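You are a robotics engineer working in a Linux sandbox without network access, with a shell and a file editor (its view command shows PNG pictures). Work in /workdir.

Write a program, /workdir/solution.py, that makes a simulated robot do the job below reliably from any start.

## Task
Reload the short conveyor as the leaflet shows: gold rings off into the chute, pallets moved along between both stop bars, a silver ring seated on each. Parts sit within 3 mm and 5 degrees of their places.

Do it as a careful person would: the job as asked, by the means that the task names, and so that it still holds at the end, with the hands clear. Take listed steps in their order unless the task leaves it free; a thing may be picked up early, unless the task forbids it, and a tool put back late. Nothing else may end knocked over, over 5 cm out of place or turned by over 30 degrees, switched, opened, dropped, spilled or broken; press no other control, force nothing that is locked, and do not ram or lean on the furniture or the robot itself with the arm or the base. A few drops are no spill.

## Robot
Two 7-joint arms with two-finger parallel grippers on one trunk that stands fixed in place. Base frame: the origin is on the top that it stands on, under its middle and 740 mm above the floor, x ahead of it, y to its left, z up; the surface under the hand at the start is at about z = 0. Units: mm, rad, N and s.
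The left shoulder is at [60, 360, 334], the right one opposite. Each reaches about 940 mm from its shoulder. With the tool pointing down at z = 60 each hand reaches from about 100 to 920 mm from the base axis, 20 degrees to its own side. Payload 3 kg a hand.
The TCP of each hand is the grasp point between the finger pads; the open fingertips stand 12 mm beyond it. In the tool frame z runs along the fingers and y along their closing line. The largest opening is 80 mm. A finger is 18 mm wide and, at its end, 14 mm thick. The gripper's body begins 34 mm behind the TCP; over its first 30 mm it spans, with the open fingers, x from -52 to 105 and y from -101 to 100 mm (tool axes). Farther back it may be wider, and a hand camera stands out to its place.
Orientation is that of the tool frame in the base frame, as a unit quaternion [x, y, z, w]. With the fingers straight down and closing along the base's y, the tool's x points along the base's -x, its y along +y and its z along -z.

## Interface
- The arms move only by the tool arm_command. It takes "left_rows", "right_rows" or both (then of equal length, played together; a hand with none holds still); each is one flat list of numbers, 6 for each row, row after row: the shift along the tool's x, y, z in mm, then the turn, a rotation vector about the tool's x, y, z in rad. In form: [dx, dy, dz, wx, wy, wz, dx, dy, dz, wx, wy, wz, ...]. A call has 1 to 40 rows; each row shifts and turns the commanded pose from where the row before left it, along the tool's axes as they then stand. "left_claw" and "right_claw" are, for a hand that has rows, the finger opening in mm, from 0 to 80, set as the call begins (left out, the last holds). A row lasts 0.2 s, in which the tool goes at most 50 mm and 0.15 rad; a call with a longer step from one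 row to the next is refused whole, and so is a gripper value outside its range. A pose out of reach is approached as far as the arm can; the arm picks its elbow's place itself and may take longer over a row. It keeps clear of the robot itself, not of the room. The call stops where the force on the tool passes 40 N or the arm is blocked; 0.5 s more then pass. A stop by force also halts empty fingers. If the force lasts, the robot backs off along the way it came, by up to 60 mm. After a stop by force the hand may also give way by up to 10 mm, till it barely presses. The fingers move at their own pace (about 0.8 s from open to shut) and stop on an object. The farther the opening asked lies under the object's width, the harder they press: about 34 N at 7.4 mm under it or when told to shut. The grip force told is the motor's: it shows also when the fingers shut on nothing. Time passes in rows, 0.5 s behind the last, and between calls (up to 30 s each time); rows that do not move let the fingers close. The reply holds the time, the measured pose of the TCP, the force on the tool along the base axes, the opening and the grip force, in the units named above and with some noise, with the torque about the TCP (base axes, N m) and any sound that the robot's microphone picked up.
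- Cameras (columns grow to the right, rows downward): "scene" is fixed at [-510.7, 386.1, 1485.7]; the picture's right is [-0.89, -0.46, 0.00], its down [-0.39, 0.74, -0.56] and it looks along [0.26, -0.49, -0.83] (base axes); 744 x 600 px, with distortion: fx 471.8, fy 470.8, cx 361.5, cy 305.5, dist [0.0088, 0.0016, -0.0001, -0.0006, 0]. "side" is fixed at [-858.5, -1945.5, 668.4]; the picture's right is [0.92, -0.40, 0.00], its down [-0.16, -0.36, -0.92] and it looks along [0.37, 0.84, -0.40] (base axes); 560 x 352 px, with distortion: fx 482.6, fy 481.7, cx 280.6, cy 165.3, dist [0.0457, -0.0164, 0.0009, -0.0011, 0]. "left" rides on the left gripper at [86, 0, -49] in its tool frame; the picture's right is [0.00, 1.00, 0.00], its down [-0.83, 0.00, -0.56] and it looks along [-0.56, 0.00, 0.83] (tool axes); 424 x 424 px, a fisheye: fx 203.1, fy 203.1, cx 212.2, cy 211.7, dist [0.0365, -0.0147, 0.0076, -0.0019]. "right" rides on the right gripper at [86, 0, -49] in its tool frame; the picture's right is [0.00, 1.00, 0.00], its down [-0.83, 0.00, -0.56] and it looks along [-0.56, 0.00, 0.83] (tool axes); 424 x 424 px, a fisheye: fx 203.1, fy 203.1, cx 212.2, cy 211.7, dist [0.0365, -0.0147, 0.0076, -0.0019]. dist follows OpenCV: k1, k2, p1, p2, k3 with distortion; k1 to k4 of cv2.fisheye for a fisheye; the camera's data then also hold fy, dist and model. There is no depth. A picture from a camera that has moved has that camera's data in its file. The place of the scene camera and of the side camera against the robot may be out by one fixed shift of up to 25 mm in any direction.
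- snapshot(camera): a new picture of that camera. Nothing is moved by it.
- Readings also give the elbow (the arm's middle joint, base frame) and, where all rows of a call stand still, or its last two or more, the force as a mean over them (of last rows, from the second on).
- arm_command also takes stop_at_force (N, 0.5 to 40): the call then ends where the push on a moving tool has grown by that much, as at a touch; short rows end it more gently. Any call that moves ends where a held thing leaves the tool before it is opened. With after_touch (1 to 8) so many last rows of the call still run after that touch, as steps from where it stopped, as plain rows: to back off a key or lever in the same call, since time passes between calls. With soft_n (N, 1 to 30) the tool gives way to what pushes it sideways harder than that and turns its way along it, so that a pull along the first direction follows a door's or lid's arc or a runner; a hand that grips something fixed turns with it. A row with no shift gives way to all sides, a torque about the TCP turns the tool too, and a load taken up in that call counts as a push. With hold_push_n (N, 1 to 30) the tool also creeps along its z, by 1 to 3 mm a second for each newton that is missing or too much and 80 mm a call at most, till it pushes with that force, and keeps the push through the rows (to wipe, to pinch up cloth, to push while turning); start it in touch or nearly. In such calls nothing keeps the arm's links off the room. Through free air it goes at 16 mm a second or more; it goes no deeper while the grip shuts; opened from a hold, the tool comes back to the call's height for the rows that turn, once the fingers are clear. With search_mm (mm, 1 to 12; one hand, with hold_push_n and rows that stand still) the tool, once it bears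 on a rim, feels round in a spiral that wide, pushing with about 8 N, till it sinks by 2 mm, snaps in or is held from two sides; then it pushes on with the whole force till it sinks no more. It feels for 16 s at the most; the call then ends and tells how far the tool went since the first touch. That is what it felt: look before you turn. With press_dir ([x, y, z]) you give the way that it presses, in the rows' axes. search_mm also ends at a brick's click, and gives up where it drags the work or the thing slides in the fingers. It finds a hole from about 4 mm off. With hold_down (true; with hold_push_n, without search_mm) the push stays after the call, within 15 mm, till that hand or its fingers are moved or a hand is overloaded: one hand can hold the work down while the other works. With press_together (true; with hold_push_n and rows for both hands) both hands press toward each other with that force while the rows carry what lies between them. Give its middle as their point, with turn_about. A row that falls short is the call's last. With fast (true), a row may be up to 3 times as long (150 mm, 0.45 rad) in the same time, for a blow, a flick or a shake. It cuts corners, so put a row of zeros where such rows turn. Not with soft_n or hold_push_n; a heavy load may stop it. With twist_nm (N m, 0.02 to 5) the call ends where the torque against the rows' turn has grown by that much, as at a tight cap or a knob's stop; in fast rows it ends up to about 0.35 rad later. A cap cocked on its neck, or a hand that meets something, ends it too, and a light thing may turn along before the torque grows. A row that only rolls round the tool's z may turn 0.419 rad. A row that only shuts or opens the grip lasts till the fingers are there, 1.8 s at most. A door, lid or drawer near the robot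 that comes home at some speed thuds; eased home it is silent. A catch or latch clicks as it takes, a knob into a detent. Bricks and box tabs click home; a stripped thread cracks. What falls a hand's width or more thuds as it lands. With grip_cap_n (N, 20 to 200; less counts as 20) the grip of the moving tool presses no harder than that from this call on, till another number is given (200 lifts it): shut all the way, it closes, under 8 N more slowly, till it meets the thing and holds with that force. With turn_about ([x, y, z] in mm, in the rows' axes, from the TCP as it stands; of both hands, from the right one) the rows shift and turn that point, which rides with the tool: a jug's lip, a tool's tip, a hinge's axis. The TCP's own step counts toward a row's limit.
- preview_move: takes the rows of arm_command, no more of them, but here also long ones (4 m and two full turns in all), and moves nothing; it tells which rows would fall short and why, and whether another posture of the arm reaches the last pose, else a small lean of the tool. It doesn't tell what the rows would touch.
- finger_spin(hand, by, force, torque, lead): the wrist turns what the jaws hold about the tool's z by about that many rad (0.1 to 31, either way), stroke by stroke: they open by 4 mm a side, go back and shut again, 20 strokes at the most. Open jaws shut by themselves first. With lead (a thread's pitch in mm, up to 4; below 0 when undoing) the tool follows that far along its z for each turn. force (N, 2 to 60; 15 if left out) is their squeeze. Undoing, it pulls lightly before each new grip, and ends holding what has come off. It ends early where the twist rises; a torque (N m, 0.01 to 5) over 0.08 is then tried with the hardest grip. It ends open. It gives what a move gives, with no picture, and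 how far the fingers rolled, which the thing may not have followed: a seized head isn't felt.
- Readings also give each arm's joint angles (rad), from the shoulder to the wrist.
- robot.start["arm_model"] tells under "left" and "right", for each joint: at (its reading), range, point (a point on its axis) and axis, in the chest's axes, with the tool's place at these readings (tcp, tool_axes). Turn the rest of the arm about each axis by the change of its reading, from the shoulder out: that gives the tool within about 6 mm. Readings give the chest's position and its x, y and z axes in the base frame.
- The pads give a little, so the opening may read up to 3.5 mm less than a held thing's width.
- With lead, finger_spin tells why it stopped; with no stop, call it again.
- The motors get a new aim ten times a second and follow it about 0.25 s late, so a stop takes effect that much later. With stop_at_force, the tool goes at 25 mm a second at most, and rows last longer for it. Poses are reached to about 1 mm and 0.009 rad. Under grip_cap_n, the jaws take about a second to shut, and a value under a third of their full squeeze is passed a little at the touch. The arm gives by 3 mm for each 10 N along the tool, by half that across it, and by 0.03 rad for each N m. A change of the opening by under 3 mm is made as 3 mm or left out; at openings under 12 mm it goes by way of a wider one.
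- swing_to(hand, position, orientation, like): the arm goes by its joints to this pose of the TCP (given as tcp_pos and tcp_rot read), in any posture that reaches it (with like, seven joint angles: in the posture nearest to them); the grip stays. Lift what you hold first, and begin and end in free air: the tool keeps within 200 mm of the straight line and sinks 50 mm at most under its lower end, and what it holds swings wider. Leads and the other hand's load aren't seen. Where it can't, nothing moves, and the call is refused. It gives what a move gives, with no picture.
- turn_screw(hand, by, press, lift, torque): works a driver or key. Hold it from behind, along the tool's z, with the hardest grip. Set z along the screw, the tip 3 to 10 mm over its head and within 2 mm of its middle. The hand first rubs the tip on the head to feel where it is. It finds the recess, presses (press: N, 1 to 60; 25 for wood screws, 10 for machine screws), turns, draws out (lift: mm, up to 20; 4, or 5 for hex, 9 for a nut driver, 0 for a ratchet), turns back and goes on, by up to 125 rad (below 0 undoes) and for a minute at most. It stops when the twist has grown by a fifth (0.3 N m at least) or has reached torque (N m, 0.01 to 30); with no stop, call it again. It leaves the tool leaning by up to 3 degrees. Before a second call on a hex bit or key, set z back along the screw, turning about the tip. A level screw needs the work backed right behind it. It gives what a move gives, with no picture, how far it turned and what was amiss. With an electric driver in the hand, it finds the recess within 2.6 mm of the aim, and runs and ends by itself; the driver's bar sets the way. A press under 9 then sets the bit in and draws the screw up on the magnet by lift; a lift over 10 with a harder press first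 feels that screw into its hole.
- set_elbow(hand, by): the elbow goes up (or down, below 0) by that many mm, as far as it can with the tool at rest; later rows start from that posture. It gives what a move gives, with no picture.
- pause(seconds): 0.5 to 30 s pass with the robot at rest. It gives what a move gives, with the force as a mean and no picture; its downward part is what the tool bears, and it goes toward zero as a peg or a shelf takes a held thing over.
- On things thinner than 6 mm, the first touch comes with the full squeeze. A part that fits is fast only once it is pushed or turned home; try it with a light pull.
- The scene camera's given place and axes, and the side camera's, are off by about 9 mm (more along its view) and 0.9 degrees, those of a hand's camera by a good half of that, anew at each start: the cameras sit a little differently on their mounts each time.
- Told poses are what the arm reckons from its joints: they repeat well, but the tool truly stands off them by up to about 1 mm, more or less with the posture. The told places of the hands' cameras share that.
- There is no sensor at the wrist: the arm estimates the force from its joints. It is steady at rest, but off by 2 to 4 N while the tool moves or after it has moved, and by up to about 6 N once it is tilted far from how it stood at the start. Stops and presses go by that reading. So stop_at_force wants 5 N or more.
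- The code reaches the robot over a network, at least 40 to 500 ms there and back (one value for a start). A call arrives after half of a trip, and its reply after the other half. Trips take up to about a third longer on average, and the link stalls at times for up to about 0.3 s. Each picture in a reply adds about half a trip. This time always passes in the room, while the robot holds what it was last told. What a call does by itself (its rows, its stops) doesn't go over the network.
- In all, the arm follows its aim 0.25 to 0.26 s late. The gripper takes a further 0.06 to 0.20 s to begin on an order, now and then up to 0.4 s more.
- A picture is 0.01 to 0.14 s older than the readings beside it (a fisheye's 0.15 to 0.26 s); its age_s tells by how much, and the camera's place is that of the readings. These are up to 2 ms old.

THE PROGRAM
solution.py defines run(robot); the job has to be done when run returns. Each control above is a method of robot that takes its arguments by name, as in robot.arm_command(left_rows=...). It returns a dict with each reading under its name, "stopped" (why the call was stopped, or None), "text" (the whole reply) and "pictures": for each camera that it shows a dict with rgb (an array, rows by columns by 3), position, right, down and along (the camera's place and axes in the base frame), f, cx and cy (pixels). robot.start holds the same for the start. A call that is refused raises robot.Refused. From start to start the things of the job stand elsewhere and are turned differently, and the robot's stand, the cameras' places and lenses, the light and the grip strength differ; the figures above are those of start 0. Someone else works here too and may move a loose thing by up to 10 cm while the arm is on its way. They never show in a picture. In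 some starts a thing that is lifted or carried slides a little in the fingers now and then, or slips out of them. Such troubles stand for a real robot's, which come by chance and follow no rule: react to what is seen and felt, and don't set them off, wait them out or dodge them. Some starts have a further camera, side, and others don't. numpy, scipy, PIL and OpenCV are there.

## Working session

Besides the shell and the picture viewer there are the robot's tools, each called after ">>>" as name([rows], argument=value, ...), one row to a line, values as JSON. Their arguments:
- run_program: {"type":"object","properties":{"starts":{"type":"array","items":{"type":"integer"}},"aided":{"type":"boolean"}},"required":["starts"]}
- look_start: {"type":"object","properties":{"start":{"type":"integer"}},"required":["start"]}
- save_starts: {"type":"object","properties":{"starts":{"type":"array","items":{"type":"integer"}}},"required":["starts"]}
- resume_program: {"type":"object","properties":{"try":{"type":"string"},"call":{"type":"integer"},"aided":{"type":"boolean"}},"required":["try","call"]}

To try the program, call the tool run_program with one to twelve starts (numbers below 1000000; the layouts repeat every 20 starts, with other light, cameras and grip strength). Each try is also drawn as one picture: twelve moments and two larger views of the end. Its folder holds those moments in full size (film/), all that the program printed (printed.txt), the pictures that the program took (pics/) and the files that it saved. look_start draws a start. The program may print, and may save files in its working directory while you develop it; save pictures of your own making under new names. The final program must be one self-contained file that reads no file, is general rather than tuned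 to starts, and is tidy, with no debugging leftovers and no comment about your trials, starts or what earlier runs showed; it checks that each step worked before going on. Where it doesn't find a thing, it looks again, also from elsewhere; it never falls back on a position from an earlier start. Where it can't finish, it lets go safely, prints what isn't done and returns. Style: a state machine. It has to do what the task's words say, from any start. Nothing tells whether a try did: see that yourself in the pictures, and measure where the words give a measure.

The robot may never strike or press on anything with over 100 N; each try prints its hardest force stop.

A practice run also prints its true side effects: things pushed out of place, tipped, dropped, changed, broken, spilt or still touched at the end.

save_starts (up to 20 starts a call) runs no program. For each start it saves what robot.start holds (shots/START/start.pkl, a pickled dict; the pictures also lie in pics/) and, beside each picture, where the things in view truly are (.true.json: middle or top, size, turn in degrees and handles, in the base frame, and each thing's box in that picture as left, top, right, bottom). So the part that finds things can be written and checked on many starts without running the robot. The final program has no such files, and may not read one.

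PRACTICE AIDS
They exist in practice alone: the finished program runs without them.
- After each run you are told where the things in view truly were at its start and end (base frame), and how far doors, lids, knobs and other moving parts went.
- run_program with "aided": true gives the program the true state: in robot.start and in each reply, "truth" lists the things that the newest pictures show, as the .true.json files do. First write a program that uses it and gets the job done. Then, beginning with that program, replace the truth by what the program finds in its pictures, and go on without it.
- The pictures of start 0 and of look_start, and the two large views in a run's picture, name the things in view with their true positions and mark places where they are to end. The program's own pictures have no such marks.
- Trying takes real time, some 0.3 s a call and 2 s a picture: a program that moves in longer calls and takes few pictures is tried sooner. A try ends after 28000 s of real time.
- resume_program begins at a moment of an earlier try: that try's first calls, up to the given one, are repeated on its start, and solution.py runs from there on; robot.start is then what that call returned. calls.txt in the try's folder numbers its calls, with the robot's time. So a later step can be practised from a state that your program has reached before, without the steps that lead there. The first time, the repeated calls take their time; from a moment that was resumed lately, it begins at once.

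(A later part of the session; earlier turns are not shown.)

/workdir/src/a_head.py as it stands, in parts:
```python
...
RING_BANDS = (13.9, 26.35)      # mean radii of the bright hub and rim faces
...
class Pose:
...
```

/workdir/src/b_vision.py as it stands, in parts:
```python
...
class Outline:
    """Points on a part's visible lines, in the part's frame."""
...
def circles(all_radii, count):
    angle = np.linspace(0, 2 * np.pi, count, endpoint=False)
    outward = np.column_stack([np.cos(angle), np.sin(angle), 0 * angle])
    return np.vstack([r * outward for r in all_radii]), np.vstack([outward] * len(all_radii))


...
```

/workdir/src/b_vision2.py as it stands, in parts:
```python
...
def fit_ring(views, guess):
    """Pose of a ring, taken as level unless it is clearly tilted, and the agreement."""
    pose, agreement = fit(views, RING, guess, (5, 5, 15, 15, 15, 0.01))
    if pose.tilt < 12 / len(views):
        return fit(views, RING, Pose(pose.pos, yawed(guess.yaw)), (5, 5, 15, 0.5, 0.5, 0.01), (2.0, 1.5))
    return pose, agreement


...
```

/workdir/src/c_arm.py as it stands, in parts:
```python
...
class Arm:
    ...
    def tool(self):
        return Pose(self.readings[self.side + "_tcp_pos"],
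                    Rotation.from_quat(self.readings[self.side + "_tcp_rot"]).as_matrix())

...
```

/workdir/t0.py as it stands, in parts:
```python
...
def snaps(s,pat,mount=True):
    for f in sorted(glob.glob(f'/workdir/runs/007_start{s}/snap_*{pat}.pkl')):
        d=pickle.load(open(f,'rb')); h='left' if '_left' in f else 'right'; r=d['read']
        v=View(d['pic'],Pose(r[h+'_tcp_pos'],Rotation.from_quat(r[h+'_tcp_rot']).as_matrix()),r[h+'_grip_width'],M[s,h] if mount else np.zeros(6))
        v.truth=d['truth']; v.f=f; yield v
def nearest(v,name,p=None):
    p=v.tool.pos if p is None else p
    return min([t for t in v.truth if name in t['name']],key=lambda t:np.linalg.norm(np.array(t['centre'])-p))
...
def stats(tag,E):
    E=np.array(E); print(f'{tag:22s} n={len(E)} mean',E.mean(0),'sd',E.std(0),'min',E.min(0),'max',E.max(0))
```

```bash
cd /workdir && cat src/b_vision2.py src/c_arm.py
```

```text
# ---------------------------------------------------------------------------
# Finding the conveyor and calibrating a camera on it
# ---------------------------------------------------------------------------
HOLES = np.array([[x, y, HOLE_Z] for y in HOLE_Y.values() for x in (PIN_X, -PIN_X)])


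def dark_spots(view, centre, half, step=1.0):
    """Round dark spots of a pin hole's size on an evenly bright ground, best first."""
    places = grid(centre, half, step)
    light = cv2.GaussianBlur(view.sample("light", places), None, 1.2 / step)
    collar = (np.abs(radii(9, step) - 8.5) < step / 2 + 0.1).astype(np.uint8)
    low, high = cv2.erode(light, collar), cv2.dilate(light, collar)
    score = (low - light - (high - low) / 2) * view.sees(places)
    return [places[index] for index in peaks(score, 0.3, int(10 / step))]


def hole_pixel(view, guess):
    """Where in the picture the hole near `guess` lies, or None."""
    spots = dark_spots(view, guess, 16, 0.5)
    if not spots:
        return None
    centre, radius = spots[0], radii(9, 0.25)
    for _ in range(2):
        places = grid(centre, 9, 0.25)
        if not view.sees(places).all():
            return None
        grey = view.sample("grey", places)
        ground, depth = np.median(grey[(radius > 7) & (radius < 9)]), grey[radius < 2].mean()
        weight = np.clip(2 * (ground - grey) / max(ground - depth, 1.0) - 0.5, 1e-6, 1) * (radius < 7)
        centre = np.average(places, axis=(0, 1), weights=weight[..., None] * np.ones(3))
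    return view.project(centre)


def find_conveyor(views):
    """The conveyor's frame from its four pin holes, or None."""
    spots = np.array([spot for view in views
                      for spot in dark_spots(view, view.camera.at_height(HOLE_Z).pos, 360)[:40]])
    best, least = None, 9.0
    for one in spots:
        for other in spots:
            gap = one - other
            if abs(np.linalg.norm(gap) - (HOLES[0, 1] - HOLES[2, 1])) > 30 or gap[1] < 2 * abs(gap[0]):
                continue
            rot = yawed(np.degrees(np.arctan2(-gap[0], gap[1])))
            across = rot @ (HOLES[1] - HOLES[0])
            miss = max(np.linalg.norm(spots - hole - across, axis=1).min() for hole in (one, other))
            if miss < least:
                best, least = Pose((one + other - rot @ (HOLES[0] + HOLES[2])) / 2, rot), miss
    return best


def calibrate(views, belt, slack):
    """Fit the camera's mounting error and the conveyor's frame to the holes in `views`.

    `slack` tells how far `belt` may be off (x, y, z in mm, heading in degrees).
    Returns (mount, belt), or None where the pictures do not settle them.
    """
    def frame(x):
        return Pose(belt.pos + x[6:9], yawed(x[9]) @ belt.rot)

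    def misses(x):
        for view in views:
            view.remount(x[:6])
        holes = frame(x).apply(HOLES)
        return np.concatenate([view.project(holes[k]) - pixel for view, k, pixel in sightings])

    x, spread = np.zeros(10), np.r_[[5.0] * 3, [0.007] * 3, slack]
    for _ in range(3):
        sightings = [(view, k, hole_pixel(view, hole)) for view in views
                     for k, hole in enumerate(frame(x).apply(HOLES))]
        sightings = [s for s in sightings if s[2] is not None]
        if len(sightings) < 10:
            return None
        x = least_squares(lambda x: np.r_[misses(x) / 0.3, x / spread], x, x_scale=spread, loss="soft_l1").x
        typical = np.median(np.abs(misses(x)))
    return (x[:6], frame(x)) if typical < 0.4 else None


# ---------------------------------------------------------------------------
# Finding the parts
# ---------------------------------------------------------------------------
@dataclass
class Part:
    kind: str               # "gold", "silver", "red", "yellow" or "pallet"
    pose: Pose
    outline: Outline

    @property
    def is_ring(self):
        return self.outline is RING

    @property
    def on_side(self):
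        return self.kind in HOLE_Y and self.outline.depth == BAR_WIDTH

    def refitted(self, views, drops=(0.0,)):
        """The part as new pictures show it close to its last pose, or None."""
        guesses = [self.pose.raised(-drop) for drop in drops]
        if self.is_ring:
            fits = [fit_ring(views, guess) for guess in guesses]
        else:
            slack = (3, 3, 1.5, 0.01, 0.01, 3) if self.kind == "pallet" else (3, 3, 6, 0.01, 2, 2)
            fits = [fit(views, self.outline, guess, slack) for guess in guesses]
        pose, agreement = max(fits, key=lambda result: result[1])
        return Part(self.kind, pose, self.outline) if agreement > 0.45 else None


def ring_likeness(view, places, step):
    """Correlation of the picture with a level ring's face, at each place."""
    radius = radii(27, step)
    inside = ((radius > 12.4) & (radius < 27.6)).astype(np.float32)
    inside /= inside.sum()
    face = np.clip(np.abs(radius - 20.25) - 3.75, -1, 1)
    face -= np.sum(face * inside)
    kernel = (face * inside / np.sqrt(np.sum(face ** 2 * inside))).astype(np.float32)
    light = view.sample("light", places)
    light -= light.mean()
    variance = cv2.filter2D(light ** 2, -1, inside) - cv2.filter2D(light, -1, inside) ** 2
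    return cv2.filter2D(light, -1, kernel) / np.sqrt(np.maximum(variance, 0) + 0.1 ** 2) * view.sees(places)


def fit_ring(views, guess):
    """Pose of a ring, taken as level unless it is clearly tilted, and the agreement."""
    pose, agreement = fit(views, RING, guess, (5, 5, 15, 15, 15, 0.01))
    if pose.tilt < 12 / len(views):
        return fit(views, RING, Pose(pose.pos, yawed(guess.yaw)), (5, 5, 15, 0.5, 0.5, 0.01), (2.0, 1.5))
    return pose, agreement


def find_rings(view, centre, half):
    """The rings that a picture shows within `half` of `centre`, at any height."""
    step, guesses = 1.5, []
    for z in (24, 48, 72, 92, 109, 122):
        places = grid(np.r_[centre[:2], z], half + 30, step)
        score = ring_likeness(view, places, step)
        guesses += [(score[index], places[index]) for index in peaks(score, 0.4, 15)]
    rings, tried = [], []
    for _, place in sorted(guesses, key=lambda guess: -guess[0]):
        sight = unit(place - view.camera.pos)
        if any(np.linalg.norm(np.cross(other - view.camera.pos, sight)) < 20 for other in tried):
            continue
        tried.append(place)
        pose, agreement = fit_ring([view], Pose(place))
        if agreement > 0.6:
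            face = pose.apply(circles((14, 18, 22, 26), 24)[0])[None]
            golden = np.percentile(view.sample("yellow", face) / (view.sample("grey", face) + 5), 70) > 0.35
            rings.append(Part("gold" if golden else "silver", pose, RING))
    return rings


def find_bars(view, colour, centre, half):
    """The stop bars of one colour that a picture shows, upright or on their side."""
    places = grid(np.r_[centre[:2], 50.0], half + BAR_LENGTH / 2, 1.0)
    share = {name: cv2.GaussianBlur(view.sample(name, places) / (view.sample("grey", places) + 10), None, 1)
             for name in ("red", "yellow")}
    is_red = share["red"] > np.maximum(0.5, share["yellow"])
    mask = is_red if colour == "red" else (share["yellow"] > 0.6) & ~is_red
    mask = cv2.morphologyEx((mask & view.sees(places)).astype(np.uint8), cv2.MORPH_OPEN, np.ones((5, 5), np.uint8))
    count, labels = cv2.connectedComponents(mask)
    bars = []
    for label in range(1, count):
        patch = places[labels == label]
        if len(patch) < 500:
            continue
        axis = np.linalg.eigh(np.cov(patch[:, :2].T))[1][:, 1]
        frame = Pose(patch.mean(axis=0), yawed(wrap(np.degrees(np.arctan2(axis[1], axis[0])), 180)))
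        low, high = np.percentile(frame.local(patch), (0.5, 99.5), axis=0)
        length, width, _ = high - low
        if length < 2.5 * width:
            continue
        middle = view.camera.pos + (frame.apply((low + high) / 2) - view.camera.pos) * BAR_LENGTH / (length + 2)
        fits = [(*fit([view], outline, Pose(middle, frame.rot), (8, 8, 20, 0.01, 5, 5), (7, 5, 3, 2, 1.5)), outline)
                for outline in (bar_outline(colour), bar_outline(colour, BAR_HEIGHT, BAR_WIDTH))]
        pose, agreement, outline = max(fits, key=lambda result: result[1])
        if agreement > 0.6 and -5 < pose.pos[2] < 130:
            bars.append(Part(colour, pose, outline))
    return bars


def find_pallets(view, belt):
    """The pallets that a picture shows on the conveyor, in the order of their y."""
    track = np.arange(-345.0, 346.0, 2.0)
    contrast = []
    for y in track:
        points, outward = PALLET.placed(belt @ Pose([0, y, PLATE_Z]), view)
        inner, outer = view.sample("light", np.stack([points - 5 * outward, points + 5 * outward]))
        seen = view.sees(points)
        contrast.append(np.percentile((outer - inner)[seen], 25) if seen.mean() > 0.5 else 0.0)
    pallets = []
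    for index in find_peaks(np.r_[0, gaussian_filter1d(contrast, 1.5), 0], height=0.3, distance=45)[0]:
        guess = belt @ Pose([0, track[index - 1], PLATE_Z])
        pose, agreement = fit([view], PALLET, guess, (3, 5, 1.5, 0.01, 0.01, 3), (6, 4, 2, 1.5))
        if agreement > 0.55:
            pallets.append(Part("pallet", pose.at_height(guess.pos[2]), PALLET))
    return pallets


def find_parts(view, kind, belt, half):
    """The parts of one kind that a picture shows within `half` of the place under the camera."""
    if kind == "pallet":
        return find_pallets(view, belt)
    if kind in HOLE_Y:
        return find_bars(view, kind, view.camera.pos, half)
    return [ring for ring in find_rings(view, view.camera.pos, half) if ring.kind == kind]


def nearest(parts, place, within):
    """The part nearest to a place as seen from above, if it lies within that distance."""
    distances = [np.linalg.norm((part.pose.pos - place)[:2]) for part in parts]
    return parts[int(np.argmin(distances))] if parts and min(distances) < within else None


# ---------------------------------------------------------------------------
# Arms
# ---------------------------------------------------------------------------
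LEAN = 28.0             # degrees; with this lean the hand camera looks almost straight down
TIP_DROP = 14.8         # the fingertips' lowest corner under the TCP, at that lean
CAMERA = np.array([86.0, 0.0, -49.0])
CRUISE_Z = 135.0        # from this height on, an empty hand clears everything on the conveyor
FREE, CAREFUL, SLOW = 40.0, 15.0, 4.0   # mm a row


class Slipped(Exception):
    """The held part has left the fingers."""


class Blocked(Exception):
    """A move did not get where it should."""


def hand(pos, yaw=0.0, lean=LEAN):
    """Tool pose with the fingers down and leaning toward -x, then turned by `yaw`."""
    return Pose(pos, yawed(yaw) @ turn([0, np.radians(lean), 0]) @ np.diag([-1.0, 1.0, -1.0]))


def hand_viewing(place, distance, yaw=0.0, lean=LEAN):
    """Tool pose from which the camera has `place` in the middle of its picture."""
    sight = unit(np.array([-0.56, 0.0, 0.83]))
    tool = hand(place, yaw, lean)
    return Pose(tool.apply(-distance * sight - CAMERA), tool.rot)


class Arm:
    def __init__(self, robot, side, readings):
        self.robot, self.side, self.readings = robot, side, readings
        self.mount = np.zeros(6)
        self.belt = None        # the conveyor's frame as this arm measures it

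    @property
    def tool(self):
        return Pose(self.readings[self.side + "_tcp_pos"],
                    Rotation.from_quat(self.readings[self.side + "_tcp_rot"]).as_matrix())

    @property
    def opening(self):
        return self.readings[self.side + "_grip_width"]

    def command(self, rows, opening=None, **options):
        """Play rows; returns why they were stopped, or None."""
        options[self.side + "_rows"] = np.ravel(rows).tolist()
        if opening is not None:
            options[self.side + "_claw"] = float(opening)
        try:
            self.readings.update(self.robot.arm_command(**options))
        except self.robot.Refused as refusal:
            raise Blocked(str(refusal)) from refusal
        stopped = self.readings["stopped"]
        if stopped and "left the tool" in stopped:
            raise Slipped
        return stopped

    def rows_to(self, goal, pace, start=None):
        start = start or self.tool
        shift = goal.pos - start.pos
        swing = Rotation.from_matrix(start.rot.T @ goal.rot).as_rotvec()
        count = int(max(np.linalg.norm(shift) / pace, np.linalg.norm(swing) / 0.12)) + 1
        return [np.r_[shift @ start.rot @ turn(swing * k / count), swing] / count for k in range(count)]

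    def move(self, goal, pace=FREE, opening=None):
        """Go straight to `goal` through free air."""
        rows = self.rows_to(goal, pace)
        for first in range(0, len(rows), 40):
            stopped = self.command(rows[first:first + 40], opening)
            if stopped:
                raise Blocked(stopped)
        if np.linalg.norm(self.tool.pos - goal.pos) > 10:
            raise Blocked("the pose is out of reach")

    def settle(self, goal):
        """Take out what is left of the way to `goal` after a move."""
        for _ in range(3):
            if np.linalg.norm(self.tool.pos - goal.pos) < 0.5:
                return
            self.move(goal, CAREFUL)

    def feel(self, goal, force):
        """Go slowly toward `goal` until the tool meets something; returns the way that is left."""
        distance = np.linalg.norm(goal.pos - self.tool.pos)
        self.command(self.rows_to(goal, max(SLOW, distance / 39)), stop_at_force=force)
        return np.linalg.norm(goal.pos - self.tool.pos)

    def press(self, **options):
        """Press straight down with a light force."""
        self.command(np.zeros((12, 6)), hold_push_n=10, press_dir=(-UP @ self.tool.rot).tolist(), **options)

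    def grip(self, opening):
        self.command(np.zeros((2, 6)), opening)

    def rise(self, z=CRUISE_Z):
        if self.tool.pos[2] < z - 3:
            self.move(self.tool.at_height(z), CAREFUL)

    def travel(self, goal, opening=None):
        """Go to a pose at or above the cruising height."""
        self.rise()
        self.move(goal, FREE, opening)

    def reaches(self, *poses):
        """Whether the arm can go straight through these poses."""
        starts = (self.tool, *poses)
        rows = [row for start, goal in zip(starts, poses) for row in self.rows_to(goal, 50, start)]
        try:
            reply = self.robot.preview_move(**{self.side + "_rows": np.ravel(rows).tolist()})
        except self.robot.Refused:
            return False
        return "every row is in reach" in reply["text"]

    def look(self):
        self.readings.update(self.robot.pause(seconds=0.5))
        picture = self.robot.snapshot(camera=self.side)["pictures"][self.side]
        return View(picture, self.tool, self.opening, self.mount)

    def look_at(self, place, yaw=0.0, distance=140.0):
        """Take a picture of `place` from above, with the empty hand wide open."""
        goal = hand_viewing(place, distance, yaw)
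        self.travel(goal.at_height(max(goal.pos[2], CRUISE_Z)), opening=80)
        return self.look()


# ---------------------------------------------------------------------------
# Room for the hand
# ---------------------------------------------------------------------------
@dataclass
class Block:
    """Something that stands up to `top`: a box of half sizes `half`, or a disc of that radius."""
    top: Pose
    half: tuple

    def covers(self, points, margin=1.5):
        offset = np.abs(self.top.local(points)[:, :2])
        if len(self.half) == 1:
            return np.linalg.norm(offset, axis=1) < self.half[0] + margin
        return np.all(offset < np.add(self.half, margin), axis=1)


def fixed_blocks(belt):
    """The table, the conveyor with its chute and bar holder, and the leaflet's side of the table."""
    x, y, z = CHUTE_TOP
    boxes = [((0, 0, 0), (2000, 2000)), ((0, 0, DECK_Z), (70, 396)), ((160, 30, 18), (64, 42)),
             (CHUTE_TOP, np.add(CHUTE_HALF, 2)), ((x, y + CHUTE_HALF[1], z + 5), (36, 2))]
    boxes += [((440 + height / 2.2, 0, height + 30), (200, 260)) for height in range(0, 270, 30)]
    return [Block(belt @ Pose(top), tuple(half)) for top, half in boxes]


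def part_blocks(part):
    level = Pose(part.pose.pos, yawed(part.pose.yaw))
    if part.is_ring:
        return [Block(level.raised(RING_WIDTH / 2 * np.sin(np.radians(part.pose.tilt))), (RING_WIDTH / 2,))]
    if part.kind == "pallet":
        return [Block(level.raised(1), (52, 26)), Block(level.raised(1), (26, 52)), Block(level.raised(1), (55,)),
                Block(level.raised(BOSS_Z - PLATE_Z), (26,)), Block(level.raised(PEG_Z - PLATE_Z), (PEG_WIDTH / 2,))]
    return [Block(level, (BAR_LENGTH / 2, (BAR_HEIGHT if part.on_side else BAR_WIDTH) / 2))]


def lack_of_room(tool, narrow, wide, blocks):
    """How much higher the hand must be to clear `blocks` at all openings from `narrow` to `wide`."""
    tips = [(x, side * y, 12) for x in (-9, 0, 9) for side in (-1, 1)
            for y in np.linspace(narrow / 2, wide / 2 + 14, 8)]
    knuckles = [(x, side * (wide / 2 + 26), -20) for x in (-9, 9) for side in (-1, 1)]
    body = [(x, y, -34) for x in np.linspace(-52, 105, 17) for y in np.linspace(-100, 100, 21)
            if x < 45 or abs(y) < 45]
    points = tool.apply(tips + knuckles + body)
    return max(np.max(block.top.pos[2] + 0.5 - points[block.covers(points), 2], initial=0.0) for block in blocks)
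```

```bash
cd /workdir && cat src/d_job.py
```

```text
# ---------------------------------------------------------------------------
# The job
# ---------------------------------------------------------------------------
@dataclass
class Grip:
    width: float            # of what the fingers take
    opening: float          # on the way in and out
    depth: float            # of the fingertips under its top, where there is room


GRIPS = {"gold": Grip(RING_WIDTH, 72, 13.5), "silver": Grip(RING_WIDTH, 72, 13.5),
         "red": Grip(BAR_WIDTH, 34, 17.0), "yellow": Grip(BAR_WIDTH, 34, 13.0),
         "pallet": Grip(PEG_WIDTH, 44, 10.0)}
LEAST_DEPTH = 6.0
HOVER = 34.0            # a part is lined up this far over its place
CARRY_FOOT_Z = 120.0    # the lowest point of a carried part
PARKING = {"left": hand([400, 420, 230]), "right": hand([400, -420, 230])}
SEARCH_SPOTS = {"left": [(40, 240), (150, 330), (130, 130), (-40, 330), (-40, 120), (60, 0)],
                "right": [(130, -130), (130, -300), (150, 40), (0, -60), (0, -220), (0, -380), (60, 160)]}
MOST_TRIES = 6


@dataclass
class Step:
    name: str
    kind: str
    side: str
    place: tuple            # of the part's top, in the conveyor's frame
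    yaw: float = 0.0        # of the hand at that place
    pallet: int = None      # the pallet that has to stand in its place for this step
    tolerance: float = 1.7
    done: bool = False
    tries: int = 0


def leaflet():
    """The steps in their order."""
    return [
        *[Step(f"gold ring {k + 1} into the chute", "gold", "left",
               (CHUTE_TOP[0], y, CHUTE_FLOOR_Z + RING_HEIGHT), yaw=-90) for k, y in enumerate(CHUTE_Y)],
        Step("red stop bar into its holes", "red", "right", (0, HOLE_Y["red"], DECK_Z + BAR_HEIGHT)),
        Step("pallets along the conveyor", "pallet", "left", (0, PALLET_Y[-1] + 4, PLATE_Z), tolerance=12),
        *[Step(f"pallet {k + 1} into its place", "pallet", "right", (0, y, PLATE_Z), tolerance=1.2)
          for k, y in enumerate(PALLET_Y)],
        Step("yellow stop bar into its holes", "yellow", "right", (0, HOLE_Y["yellow"], DECK_Z + BAR_HEIGHT), pallet=2),
        *[Step(f"silver ring onto pallet {k + 1}", "silver", "right", (0, y, BOSS_Z + RING_HEIGHT), pallet=k)
          for k, y in enumerate(PALLET_Y)],
    ]


class State(Enum):
    SURVEY = auto()         # find the conveyor
    CALIBRATE = auto()      # both cameras, on its holes
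    FIND_CHUTE = auto()
    CHECK = auto()          # is the present step done?
    FIND = auto()           # the part for it
    GRASP = auto()
    SLIDE = auto()          # a pallet
    CARRY = auto()          # any other part
    SEAT = auto()
    PUT_BACK = auto()
    RECOVER = auto()        # after a slip or a blocked move
    FINISH = auto()
    END = auto()


class Reload:
    def __init__(self, robot):
        readings = dict(robot.start)
        self.arms = {side: Arm(robot, side, readings) for side in ("left", "right")}
        self.arm = self.arms["right"]
        self.chute = None           # the conveyor's frame as measured at the chute
        self.steps, self.index = leaflet(), 0
        self.disturbed = False      # whether anything was handled in this round of the steps
        self.rounds = self.mishaps = 0
        self.hint = None            # where the wanted part was last known to be
        self.part = self.view = None    # the wanted part and its close-up picture
        self.blocks = []            # what stands near it
        self.origin = None          # where it was taken from
        self.in_hand = None         # its pose in the tool frame while it is held
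        self.goal = None            # its pose to be

    def run(self):
        state = State.SURVEY
        while state is not State.END:
            try:
                state = getattr(self, state.name.lower())()
            except Slipped:
                print(f"{self.step.name}: the part slipped out")
                self.in_hand, self.hint, state = None, self.arm.tool.pos, State.RECOVER
            except Blocked as trouble:
                print(f"{state.name.lower()}: {trouble}")
                self.mishaps += 1
                state = State.END if state is State.FINISH else State.RECOVER
                if self.mishaps > 2 * MOST_TRIES and state is State.RECOVER:
                    state = State.FINISH
        left = [step.name for step in self.steps if not step.done]
        print("Not done: " + "; ".join(left) if left else "The conveyor is reloaded.")

    # -- helpers ------------------------------------------------------------

    @property
    def step(self):
        return self.steps[self.index]

    def use(self, side):
        """Make one arm the working one, with the other out of its way."""
        if side != self.arm.side:
            self.arm.travel(PARKING[self.arm.side], opening=80)
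            self.arm = self.arms[side]
        return self.arm

    def place_of(self, step):
        frame = self.chute if step.kind == "gold" else self.arms[step.side].belt
        return frame @ Pose(step.place, yawed(step.yaw))

    def pallet_in(self, view, number):
        """The pallet that a picture shows at or near one of the three places, or None."""
        belt = self.arm.belt
        return nearest(find_pallets(view, belt), belt.apply([0, PALLET_Y[number], 0]), 30)

    def go_back_to_pallets(self):
        self.index = next(k for k, step in enumerate(self.steps) if step.kind == "pallet")
        self.hint = None
        return State.CHECK

    def loose_parts(self, view, half):
        """The parts for the present step in a picture, without those that are in their places."""
        step, belt = self.step, self.arm.belt
        parts = find_parts(view, step.kind, belt, half)
        for other in self.steps:
            if other.done and other.kind == step.kind != "pallet":
                placed = nearest(parts, self.place_of(other).pos, 12)
                parts = [part for part in parts if part is not placed]
        return [part for part in parts if np.all(np.abs(belt.local(part.pose.pos)[:2] - (25, 15)) < (235, 465))]

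    def blocks_in(self, view, but):
        """What the hand must clear near a part: the fixed things and the other parts in the picture."""
        belt = self.arm.belt
        others = find_rings(view, but.pose.pos, 130) + find_pallets(view, belt)
        others += [bar for colour in HOLE_Y for bar in find_bars(view, colour, but.pose.pos, 130)]
        others = [other for other in others
                  if other.kind != but.kind or np.linalg.norm(other.pose.pos - but.pose.pos) > 15]
        return fixed_blocks(belt) + [block for other in others for block in part_blocks(other)]

    def held_part(self, view):
        """Measure the held part afresh, as it may have slid in the fingers; returns its pose."""
        if self.arm.opening < GRIPS[self.part.kind].width - 6:
            raise Slipped
        expected = Part(self.part.kind, view.tool @ self.in_hand, self.part.outline)
        seen = expected.refitted([view], drops=(0, 4, 8)) or expected
        self.in_hand = view.tool.inverse() @ seen.pose
        return seen.pose

    def tool_for(self, pose):
        """The tool pose that brings the held part to `pose`."""
        return pose @ self.in_hand.inverse()

    def carry_height(self):
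        height = RING_HEIGHT if self.part.is_ring else BAR_HEIGHT + PIN_LENGTH
        return CARRY_FOOT_Z + height

    def let_go(self):
        self.in_hand = None
        self.arm.grip(min(self.arm.opening + 13, 80))
        self.arm.rise()

    # -- finding the cell ---------------------------------------------------

    def survey(self):
        for side in ("left", "right"):
            arm = self.arms[side]
            arm.rise(340)
            arm.move(PARKING[side].at_height(340))
        self.arms["left"].move(PARKING["left"])
        arm, views = self.arm, []
        for x, y in ((410, -180), (410, -330), (410, -30), (500, -180), (340, -180)):
            arm.move(hand([x, y, 260]), opening=80)
            views.append(arm.look())
            arm.belt = find_conveyor(views)
            if arm.belt:
                return State.CALIBRATE
        print("The conveyor was not found.")
        return State.FINISH

    def calibrate(self):
        middle = np.mean(list(HOLE_Y.values()))
        yellow, red = HOLE_Y["yellow"], HOLE_Y["red"]
        plans = {   # y on the conveyor, distance, yaw, lean
            "right": [(red, 170, 0, LEAN), (middle, 200, -50, LEAN), (middle, 200, 0, LEAN), (middle, 200, 50, LEAN),
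                      (middle, 260, 0, 14), (middle, 200, 0, 42), (yellow, 170, 0, LEAN)],
            "left": [(yellow + 110, 190, 0, LEAN), (yellow + 40, 190, -60, LEAN), (yellow, 170, 0, LEAN),
                     (yellow, 190, 45, LEAN), (yellow, 260, 0, 14), (yellow - 70, 190, 0, 42)]}
        slacks = {"right": (30, 30, 0.7, 5), "left": (1.5, 1.5, 0.7, 0.03)}
        belt = self.arms["right"].belt
        for side, plan in plans.items():
            arm, views, result = self.use(side), [], None
            for extra in (0, 35):
                for y, distance, yaw, lean in plan:
                    goal = hand_viewing(belt.apply([0, y, DECK_Z]), distance + extra, belt.yaw + yaw, lean)
                    goal = goal.at_height(max(goal.pos[2], CRUISE_Z + 10))
                    if arm.reaches(goal):
                        arm.travel(goal, opening=80)
                        views.append(arm.look())
                result = calibrate(views, belt, slacks[side])
                if result:
                    break
            if not result:
                print(f"The {side} camera could not be calibrated.")
                return State.FINISH
            arm.mount, arm.belt = result
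            belt = arm.belt
        return State.FIND_CHUTE

    def find_chute(self):
        arm, middle = self.use("left"), Pose(CHUTE_TOP)
        for y, distance in ((CHUTE_Y[0], 150), (CHUTE_Y[1], 150), (CHUTE_Y[0], 200)):
            view = arm.look_at(arm.belt.apply([CHUTE_TOP[0], y, CHUTE_TOP[2]]), arm.belt.yaw - 90, distance)
            pose, agreement = fit([view], CHUTE, arm.belt @ middle, (3, 3, 0.3, 0.01, 0.01, 0.1))
            if agreement > 0.5:
                self.chute = pose @ middle.inverse()
                return State.CHECK
        print("The chute was not found.")
        return State.FINISH

    # -- the steps ----------------------------------------------------------

    def check(self):
        step = self.step
        arm = self.use(step.side)
        self.goal = self.place_of(step)
        view = arm.look_at(self.goal.pos, self.goal.yaw)
        if step.pallet is not None:
            pallet = self.pallet_in(view, step.pallet)
            if pallet is None and not step.done:
                step.tries += 1
                return self.go_back_to_pallets() if step.tries <= MOST_TRIES else State.FINISH
            if pallet and step.kind == "silver":
                self.goal.pos[:2] = pallet.pose.pos[:2]
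        tolerance = step.tolerance + (0.6 if step.done else 0.0)
        step.done = False
        part = nearest(self.loose_parts(view, 90), self.goal.pos, 52)
        if part:
            miss = self.goal.local(part.pose.pos)
            askew = 0.0 if part.is_ring else abs(wrap(part.pose.yaw - self.goal.yaw, 180))
            if step.kind not in ("gold", "pallet"):     # pins and pegs fix these sideways
                tolerance = 3.0
            step.done = (np.linalg.norm(miss[:2]) < tolerance and abs(miss[2]) < 4.5
                         and max(askew, part.pose.tilt) < 4 and not part.on_side)
            self.hint = part.pose.pos
        if step.done:
            return self.advance()
        step.tries += 1
        return State.FIND if step.tries <= MOST_TRIES else State.FINISH

    def advance(self):
        """On to the next step; after a round in which things were handled, all are checked again."""
        self.hint, self.index = None, self.index + 1
        if self.index < len(self.steps):
            return State.CHECK
        self.index, self.rounds = 0, self.rounds + 1
        again, self.disturbed = self.disturbed and self.rounds < 4, False
        return State.CHECK if again else State.FINISH

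    def find(self):
        arm, step = self.arm, self.step
        if step.kind == "pallet" and step.side == "right" and self.hint is None:
            return self.go_back_to_pallets()
        spots = [arm.belt.apply([x, y, 40]) for x, y in SEARCH_SPOTS[arm.side]]
        if step.kind == "pallet" and step.side == "left":
            spots, self.hint = [arm.belt.apply([0, y, 40]) for y in (250, 140, 30)], None
        if self.hint is not None and self.close_up(self.hint, 110):
            return State.GRASP
        for spot in spots:
            if not arm.reaches(hand_viewing(spot, 270, arm.belt.yaw)):
                continue
            parts = self.loose_parts(arm.look_at(spot, arm.belt.yaw, 270), 230)
            places = [arm.belt.local(part.pose.pos) for part in parts]
            order = [-y if step.kind == "pallet" else abs(x) + 0.05 * abs(y - step.place[1]) for x, y, _ in places]
            for k in np.argsort(order):
                if self.close_up(parts[k].pose.pos, 50):
                    return State.GRASP
        print(f"{step.name}: the part was not found")
        return State.FINISH

    def close_up(self, place, within):
        """Look straight down on the wanted part near `place`; tells whether it is there."""
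        yaw = self.arm.belt.yaw
        for _ in range(3):
            self.view = self.arm.look_at(np.r_[place[:2], min(place[2], 110)], yaw)
            self.part = nearest(self.loose_parts(self.view, 120), place, within)
            if self.part is None:
                return False
            if np.linalg.norm((self.part.pose.pos - place)[:2]) < 12:
                break
            place = self.part.pose.pos
        return True

    def plan_grasp(self, handle, grip):
        """The hand's pose for a grasp, relative to `handle` turned its way; None if there is no room."""
        turns = (0, -30, 30, -60, 60, -90, 90) if self.part.is_ring else (0,)
        options = []
        for angle in turns:
            frame = handle @ Pose([0, 0, 0], yawed(angle))
            tool = frame @ hand([0, 0, TIP_DROP - grip.depth])
            lack = lack_of_room(tool, grip.width, grip.opening, self.blocks)
            if grip.depth - lack >= LEAST_DEPTH:
                options.append((max(lack - 1.5, 0) + abs(angle) / 60, angle, tool.raised(lack)))
        for _, angle, tool in sorted(options, key=lambda option: option[0]):
            if self.arm.reaches(tool.at_height(max(tool.pos[2] + 45, CRUISE_Z)), tool):
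                self.part.pose = self.part.pose @ Pose([0, 0, 0], yawed(angle))
                return self.part.pose.inverse() @ tool
        return None

    def grasp(self):
        arm, part = self.arm, self.part
        self.hint, self.blocks = part.pose.pos, self.blocks_in(self.view, part)
        handle, grip = part.pose, GRIPS[part.kind]
        if part.kind == "pallet":
            handle = Pose(part.pose.pos, arm.belt.rot).raised(PEG_Z - PLATE_Z)
            if nearest(find_rings(self.view, handle.pos, 20), handle.pos, 10):
                handle, grip = handle.raised(BOSS_Z + RING_HEIGHT - PEG_Z), GRIPS["silver"]
        hold = None if part.on_side else self.plan_grasp(handle, grip)
        if hold is None:
            print(f"{self.step.name}: the part cannot be grasped where it lies")
            return State.CHECK
        above = (part.pose @ hold).raised(45)
        arm.travel(above.at_height(max(above.pos[2], CRUISE_Z)), grip.opening)
        if above.pos[2] < CRUISE_Z:
            arm.move(above, CAREFUL)
        view = arm.look()
        seen = part.refitted([view])
        if seen is None or np.linalg.norm(seen.pose.pos - part.pose.pos) > 7:
            return State.CHECK
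        self.part = part = part.refitted([self.view, view]) or seen
        tool = part.pose @ hold
        self.disturbed = True
        arm.settle(tool.at_height(above.pos[2]))
        if arm.feel(tool, 12) > 4 and arm.feel(tool, 12) > 4:
            return State.RECOVER
        arm.settle(tool.at_height(arm.tool.pos[2]))
        arm.grip(0)
        if not grip.width - 5 < arm.opening < grip.width + 4:
            return State.RECOVER
        if part.kind == "pallet":
            return State.SLIDE
        self.origin, self.in_hand = part.pose, arm.tool.inverse() @ part.pose
        return State.CARRY

    def slide(self):
        arm = self.arm
        shift = self.goal.pos - self.part.pose.pos
        end = Pose(arm.tool.pos + shift * (1, 1, 0), arm.tool.rot)
        if np.linalg.norm(shift[:2]) > 40:
            arm.move(Pose(end.pos - 25 * unit(end.pos - arm.tool.pos), end.rot), CAREFUL)
        if arm.feel(end, 20) < 3:
            arm.settle(end)
        self.let_go()
        return State.CHECK

    def carry(self):
        arm, step = self.arm, self.step
        lifted = self.carry_height() - (arm.tool @ self.in_hand).pos[2]
        if lifted > 0:
            arm.move(arm.tool.raised(lifted), 8)
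        over = self.goal.at_height(self.carry_height())
        if step.pallet is not None:
            arm.move(self.tool_for(over @ Pose([70, 0, 0])), 25)
            view = arm.look()
            self.held_part(view)
            pallet = self.pallet_in(view, step.pallet)
            if pallet and step.kind == "silver":
                self.goal.pos[:2] = over.pos[:2] = pallet.pose.pos[:2]
            elif step.kind == "yellow" and (pallet is None or arm.belt.local(pallet.pose.pos)[1] > PALLET_Y[-1] + 3):
                return State.PUT_BACK
        arm.move(self.tool_for(over), 25)
        return State.SEAT

    def seat(self):
        if not self.set_down(self.goal):
            self.step.tries += 1
            return State.CARRY if self.step.tries <= MOST_TRIES else State.PUT_BACK
        self.hint = self.goal.pos
        self.let_go()
        return State.CHECK

    def set_down(self, goal):
        """Lower the held part from above into `goal`; tells whether it went in."""
        arm, grip = self.arm, GRIPS[self.part.kind]
        arm.move(self.tool_for(goal.raised(HOVER)), CAREFUL)
        view = arm.look()
        self.held_part(view)
        home = self.tool_for(goal)
        blocks = fixed_blocks(arm.belt) + [block for pallet in find_pallets(view, arm.belt)
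                                           for block in part_blocks(pallet)]
        lack = lack_of_room(home, grip.width, grip.width + 13, blocks)
        end = home.raised(min(lack, 6.0) if lack > 0 else -2.0)
        arm.move(home.raised(HOVER - 12), CAREFUL)
        arm.settle(home.raised(HOVER - 12))
        if arm.feel(end, 8) < 3:
            return True
        for remedy in ({"soft_n": 2}, {"search_mm": 4}, None):
            if (self.held_part(arm.look()).pos - goal.pos)[2] < 6:
                return True
            if remedy:
                arm.press(**remedy)
        return False

    def put_back(self):
        """Return the held part to where it was taken from."""
        arm = self.arm
        arm.rise(self.tool_for(self.origin.at_height(self.carry_height())).pos[2])
        arm.move(self.tool_for(self.origin.at_height(self.carry_height())), 25)
        self.set_down(self.origin)
        self.let_go()
        self.step.tries += 1
        return self.go_back_to_pallets() if self.step.kind == "yellow" else State.CHECK

    def recover(self):
        if self.in_hand is not None:
            return State.PUT_BACK
        if self.arm.opening < 70:
            self.let_go()
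        self.arm.rise()
        return State.SURVEY if self.chute is None else State.CHECK

    def finish(self):
        if self.in_hand is not None:
            self.arm.feel(self.arm.tool.at_height(TIP_DROP), 8)
            self.let_go()
        self.arm.travel(PARKING[self.arm.side], opening=80)
        return State.END


def run(robot):
    Reload(robot).run()
```

```bash
cd /workdir && cat t0.py t1.py tl.py; ls runs; ls runs/009*/ | head -40
```

```text
import pickle,glob,sys
exec(''.join(open(f).read() for f in sorted(glob.glob('/workdir/src/[ab]*.py'))))
from tl import save,tile,up
np.set_printoptions(linewidth=220,precision=2,suppress=True)
S=(0,2,3,4,5,6,7,9,16,19)
M=pickle.load(open('/workdir/M7.pkl','rb'))
def snaps(s,pat,mount=True):
    for f in sorted(glob.glob(f'/workdir/runs/007_start{s}/snap_*{pat}.pkl')):
        d=pickle.load(open(f,'rb')); h='left' if '_left' in f else 'right'; r=d['read']
        v=View(d['pic'],Pose(r[h+'_tcp_pos'],Rotation.from_quat(r[h+'_tcp_rot']).as_matrix()),r[h+'_grip_width'],M[s,h] if mount else np.zeros(6))
        v.truth=d['truth']; v.f=f; yield v
def nearest(v,name,p=None):
    p=v.tool.pos if p is None else p
    return min([t for t in v.truth if name in t['name']],key=lambda t:np.linalg.norm(np.array(t['centre'])-p))
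def XY(s):
    t=pickle.load(open(f'/workdir/runs/007_start{s}/snap_001_left_ov.pkl','rb'))['truth']
    r=[x for x in t if 'red' in x['name']][0]['centre']; return r[0]-160,r[1]-58
def stats(tag,E):
    E=np.array(E); print(f'{tag:22s} n={len(E)} mean',E.mean(0),'sd',E.std(0),'min',E.min(0),'max',E.max(0))
from t0 import *
import time
rng=np.random.default_rng(0)
def test(tag,pat,name,ks,outline,dz,slack):
    E=[]
    for s in S:
        L=list(snaps(s,pat))
        for k in ks:
            v=L[k]; t=nearest(v,name); c=np.array(t['centre'])+[0,0,dz]
            if t['tilt']>10 or np.linalg.norm(c-v.tool.pos)>130: continue
            p,a=fit([v],outline,Pose(c+rng.uniform(-2,2,3)),slack)
            E.append([*(p.pos-c),*np.degrees(Rotation.from_matrix(p.rot).as_rotvec()),a])
    stats(tag,E)
F=(5,5,10,10,10,.01); B=(5,5,10,.5,5,5)
t=time.time()
test('gold pallet','_g','gold',(0,1,2),RING,11,F)
test('gold held','left_held','gold',(0,2,4),RING,11,F)
test('gold held chute','left_held','gold',(1,3,5),RING,11,F)
test('gold chute','_ch','gold',(0,1,2),RING,11,F)
test('silver tray','_s','silver',(0,1,2),RING,11,F)
test('silver held','right_held','silver',(4,5,6,7,8,9),RING,11,F)
test('silver done','_done','silver',(0,1,2),RING,11,F)
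test('red holder','_bar','red',(0,),bar_outline('red'),18,B)
test('red held','right_held','red',(0,1),bar_outline('red'),18,B)
test('red seated','_bar','red',(1,),bar_outline('red'),18,B)
test('yellow holder','_bar','yellow',(2,),bar_outline('yellow'),18,B)
test('yellow held','right_held','yellow',(2,3),bar_outline('yellow'),18,B)
test('yellow seated','_bar','yellow',(3,),bar_outline('yellow'),18,B)
test('pallet left','left_peg','pallet',(0,1),PALLET,4,(5,5,10,.01,.01,5))
test('pallet right','right_peg','pallet',(0,1,2),PALLET,4,(5,5,10,.01,.01,5))
test('pallet done','_done','pallet',(0,1,2),PALLET,4,(5,5,10,.01,.01,5))
print(time.time()-t)
import sys,pickle,cv2,numpy as np,glob,json
def load(f):
    if f.endswith('.pkl'): return pickle.load(open(f,'rb'))['pic']
    d=json.load(open(f[:-4]+'.json')); d={k:(np.array(v) if isinstance(v,list) else v) for k,v in d.items()}
    d['rgb']=cv2.imread(f)[:,:,::-1].copy(); return d
def project(c,P):
    P=np.asarray(P,float)-c['position']
    x,y,z=P@c['right'],P@c['down'],P@c['along']
    k=c['dist']
    if c['model']=='fisheye':
        r=np.hypot(x,y); th=np.arctan2(r,z); t2=th*th
        d=th*(1+t2*(k[0]+t2*(k[1]+t2*(k[2]+t2*k[3]))))/np.maximum(r,1e-9)
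        return np.stack([c['cx']+c['f']*x*d,c['cy']+c['fy']*y*d],-1)
    x,y=x/z,y/z; r2=x*x+y*y; d=1+r2*(k[0]+r2*(k[1]+r2*k[4]))
    return np.stack([c['cx']+c['f']*(x*d+2*k[2]*x*y+k[3]*(r2+2*x*x)),c['cy']+c['fy']*(y*d+k[2]*(r2+2*y*y)+2*k[3]*x*y)],-1)
def plane(c,o,u,v,nu,nv):
    U,V=np.meshgrid(np.arange(nu),np.arange(nv))
    P=np.array(o,float)+U[...,None]*np.array(u,float)+V[...,None]*np.array(v,float)
    q=project(c,P).astype(np.float32)
    return cv2.remap(c['rgb'],q[...,0],q[...,1],cv2.INTER_CUBIC)
def top(c,z,x0,x1,y0,y1,res=0.5):
    # x up, y left
    return plane(c,[x1,y1,z],[0,-res,0],[-res,0,0],int((y1-y0)/res),int((x1-x0)/res))
def tile(ims,n):
    h=max(i.shape[0] for i in ims); w=max(i.shape[1] for i in ims)
    ims=[np.pad(i,((0,h-i.shape[0]),(0,w-i.shape[1]),(0,0))) for i in ims]
    while len(ims)%n: ims.append(ims[0]*0)
    return np.vstack([np.hstack(ims[i:i+n]) for i in range(0,len(ims),n)])
def save(f,im): cv2.imwrite(f,np.ascontiguousarray(im[:,:,::-1]))
def up(im,k=2): return cv2.resize(im,None,fx=k,fy=k,interpolation=cv2.INTER_CUBIC)
def ray(c,uv):
    uv=np.asarray(uv,float); x=(uv[...,0]-c['cx'])/c['f']; y=(uv[...,1]-c['cy'])/c['fy']
    d=np.hypot(x,y); th=d.copy(); k=c['dist']
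    for _ in range(10):
        t2=th*th; th=d/(1+t2*(k[0]+t2*(k[1]+t2*(k[2]+t2*k[3]))))
    s=np.sin(th)/np.maximum(d,1e-9)
    return (x*s)[...,None]*c['right']+(y*s)[...,None]*c['down']+np.cos(th)[...,None]*c['along']
def grid(im,x0,x1,y0,y1,res,step=20):
    im=im.copy()
    for x in range(int(np.ceil(x0/step))*step,int(x1),step):
        r=int((x1-x)/res); cv2.line(im,(0,r),(8,r),(0,255,255),1); cv2.putText(im,str(x),(10,r+4),0,0.35,(0,255,255),1)
        for y in range(int(np.ceil(y0/step))*step,int(y1),step):
            cv2.circle(im,(int((y1-y)/res),r),1,(0,255,255),-1)
    for y in range(int(np.ceil(y0/step))*step,int(y1),step):
        c=int((y1-y)/res); cv2.line(im,(c,0),(c,8),(0,255,255),1); cv2.putText(im,str(y),(c-10,20),0,0.35,(0,255,255),1)
    return im
def tri(obs):
    A=np.zeros((3,3));b=np.zeros(3)
    for c,uv in obs:
        d=ray(c,uv); d/=np.linalg.norm(d); M=np.eye(3)-np.outer(d,d); A+=M; b+=M@c['position']
    p=np.linalg.solve(A,b)
    return p,[np.round(project(c,p)-uv,2) for c,uv in obs]
002_start1
003_start1
004_start1
005_start2
006_start1
007_start0
007_start16
007_start19
007_start2
007_start3
007_start4
007_start5
007_start6
007_start7
007_start9
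008_start3
009_start3
009_start6
runs/009_start3/:
calls.txt
film
film.png
look_001_right_survey.pkl
look_002_right_calibrate.pkl
look_003_right_calibrate.pkl
look_004_right_calibrate.pkl
look_005_right_calibrate.pkl
look_006_right_calibrate.pkl
look_007_right_calibrate.pkl
look_008_right_calibrate.pkl
look_009_left_calibrate.pkl
look_010_left_calibrate.pkl
look_011_left_calibrate.pkl
look_012_left_calibrate.pkl
look_013_left_calibrate.pkl
look_014_left_calibrate.pkl
look_015_left_find_chute.pkl
look_016_left_check.pkl
look_017_left_find.pkl
look_018_left_find.pkl
look_019_left_grasp.pkl
look_020_left_seat.pkl
look_021_left_check.pkl
look_022_left_check.pkl
look_023_left_find.pkl
look_024_left_find.pkl
look_025_left_grasp.pkl
look_026_left_seat.pkl
look_027_left_check.pkl
look_028_left_check.pkl
look_029_left_find.pkl
look_030_left_find.pkl
look_031_left_grasp.pkl
look_032_left_seat.pkl
look_033_left_check.pkl
look_034_right_check.pkl
look_035_right_find.pkl
look_036_right_find.pkl
```

View /workdir/start0/pics/000_scene.png

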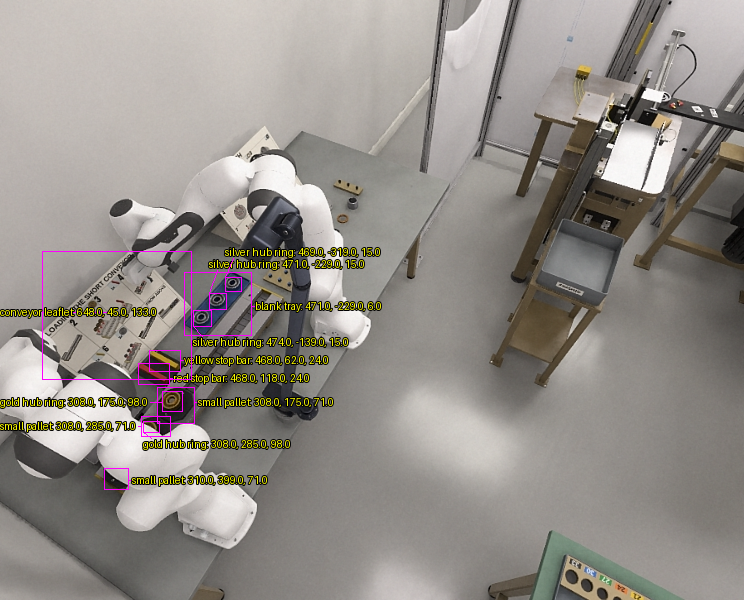

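```bash
cd /workdir && ls -t v | head -80; ls v | grep -i leaf
```

```text
a.png
b.png
leaf.npy
scene16.png
scene12.png
scene8.png
scene4.png
scene0.png
leaf.npy
```

```bash
cd /workdir && cat > t9.py <<'EOF'
from t0 import *
def test(tag,pat,name,ks,outline,dz):
    E=[]
    for s in S:
        L=list(snaps(s,pat))
        for k in ks:
            v=L[k]; t=nearest(v,name); c=np.array(t['centre'])+[0,0,dz]
            if t['tilt']>10 or np.linalg.norm(c-v.tool.pos)>130: continue
            globals()['RING']=outline
            p,a=fit_ring([v],Pose(c))
            E.append([*(p.pos-c),p.tilt,a,np.linalg.norm(c-v.camera.pos)])
    stats(tag,E)
for k in (1.0,0.99):
    o=Outline(*circles(np.array(RING_BANDS)*k,48),48,'light',band=2.5)
    print(k)
    test('gold pallet','_g','gold',(0,1,2),o,11)
    test('gold held','left_held','gold',(0,2,4),o,11)
    test('gold held chute','left_held','gold',(1,3,5),o,11)
    test('gold chute','_ch','gold',(0,1,2),o,11)
    test('silver tray','_s','silver',(0,1,2),o,11)
    test('silver held','right_held','silver',(4,5,6,7,8,9),o,11)
    test('silver done','_done','silver',(0,1,2),o,11)
EOF
python t9.py
```

```text
1.0
gold pallet            n=30 mean [ -1.23  -0.41   0.49   0.02   0.95 141.55] sd [0.65 0.79 0.99 0.01 0.03 4.76] min [ -2.74  -1.89  -1.33   0.     0.9  133.18] max [ -0.1    1.16   2.5    0.04   1.   150.9 ]
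gold held              n=30 mean [ -1.12  -0.45  -0.23   0.03   0.86 100.11] sd [0.78 0.89 0.77 0.01 0.04 4.63] min [-3.01 -2.26 -2.05  0.    0.81 92.5 ] max [  0.55   1.59   0.93   0.06   0.96 109.  ]
gold held chute        n=30 mean [ -0.46   1.38   0.78   0.03   0.67 100.78] sd [0.83 1.01 1.08 0.01 0.11 4.66] min [-1.94 -0.61 -2.28  0.01  0.42 92.39] max [  1.03   3.2    2.8    0.06   0.81 109.41]
gold chute             n=30 mean [ -0.08   0.49  -0.01   0.02   0.98 166.45] sd [0.59 0.87 1.04 0.01 0.03 4.78] min [ -1.22  -0.97  -2.76   0.01   0.9  158.01] max [  1.03   2.42   1.93   0.04   1.   175.59]
silver tray            n=30 mean [  0.44   0.08  -3.04   0.02   0.95 163.9 ] sd [0.77 0.62 0.91 0.01 0.04 5.16] min [ -1.    -1.43  -4.98   0.     0.85 157.3 ] max [  1.86   1.17  -0.69   0.04   1.   172.66]
silver held            n=60 mean [ -0.59   0.03  -2.16   0.04   0.8  100.55] sd [ 0.82  0.58  0.52  0.02  0.1  16.24] min [-2.34 -1.14 -3.36  0.    0.56 91.4 ] max [  0.91   1.22  -1.15   0.1    0.94 206.91]
silver done            n=30 mean [ -1.09   0.09  -1.     0.02   0.97 152.75] sd [0.82 0.56 0.67 0.01 0.03 7.55] min [ -2.6   -0.76  -2.33   0.01   0.88 145.62] max [  0.09   1.12   0.01   0.07   1.   184.28]
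0.99
gold pallet            n=30 mean [ -1.23  -0.41   0.49   0.02   0.95 141.55] sd [0.65 0.79 0.99 0.01 0.03 4.76] min [ -2.74  -1.89  -1.33   0.     0.9  133.18] max [ -0.1    1.16   2.5    0.04   1.   150.9 ]
gold held              n=30 mean [ -1.12  -0.45  -0.23   0.03   0.86 100.11] sd [0.78 0.89 0.77 0.01 0.04 4.63] min [-3.01 -2.26 -2.05  0.    0.81 92.5 ] max [  0.55   1.59   0.93   0.06   0.96 109.  ]
gold held chute        n=30 mean [ -0.46   1.38   0.78   0.03   0.67 100.78] sd [0.83 1.01 1.08 0.01 0.11 4.66] min [-1.94 -0.61 -2.28  0.01  0.42 92.39] max [  1.03   3.2    2.8    0.06   0.81 109.41]
gold chute             n=30 mean [ -0.08   0.49  -0.01   0.02   0.98 166.45] sd [0.59 0.87 1.04 0.01 0.03 4.78] min [ -1.22  -0.97  -2.76   0.01   0.9  158.01] max [  1.03   2.42   1.93   0.04   1.   175.59]
silver tray            n=30 mean [  0.44   0.08  -3.04   0.02   0.95 163.9 ] sd [0.77 0.62 0.91 0.01 0.04 5.16] min [ -1.    -1.43  -4.98   0.     0.85 157.3 ] max [  1.86   1.17  -0.69   0.04   1.   172.66]
silver held            n=60 mean [ -0.59   0.03  -2.16   0.04   0.8  100.55] sd [ 0.82  0.58  0.52  0.02  0.1  16.24] min [-2.34 -1.14 -3.36  0.    0.56 91.4 ] max [  0.91   1.22  -1.15   0.1    0.94 206.91]
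silver done            n=30 mean [ -1.09   0.09  -1.     0.02   0.97 152.75] sd [0.82 0.56 0.67 0.01 0.03 7.55] min [ -2.6   -0.76  -2.33   0.01   0.88 145.62] max [  0.09   1.12   0.01   0.07   1.   184.28]
```

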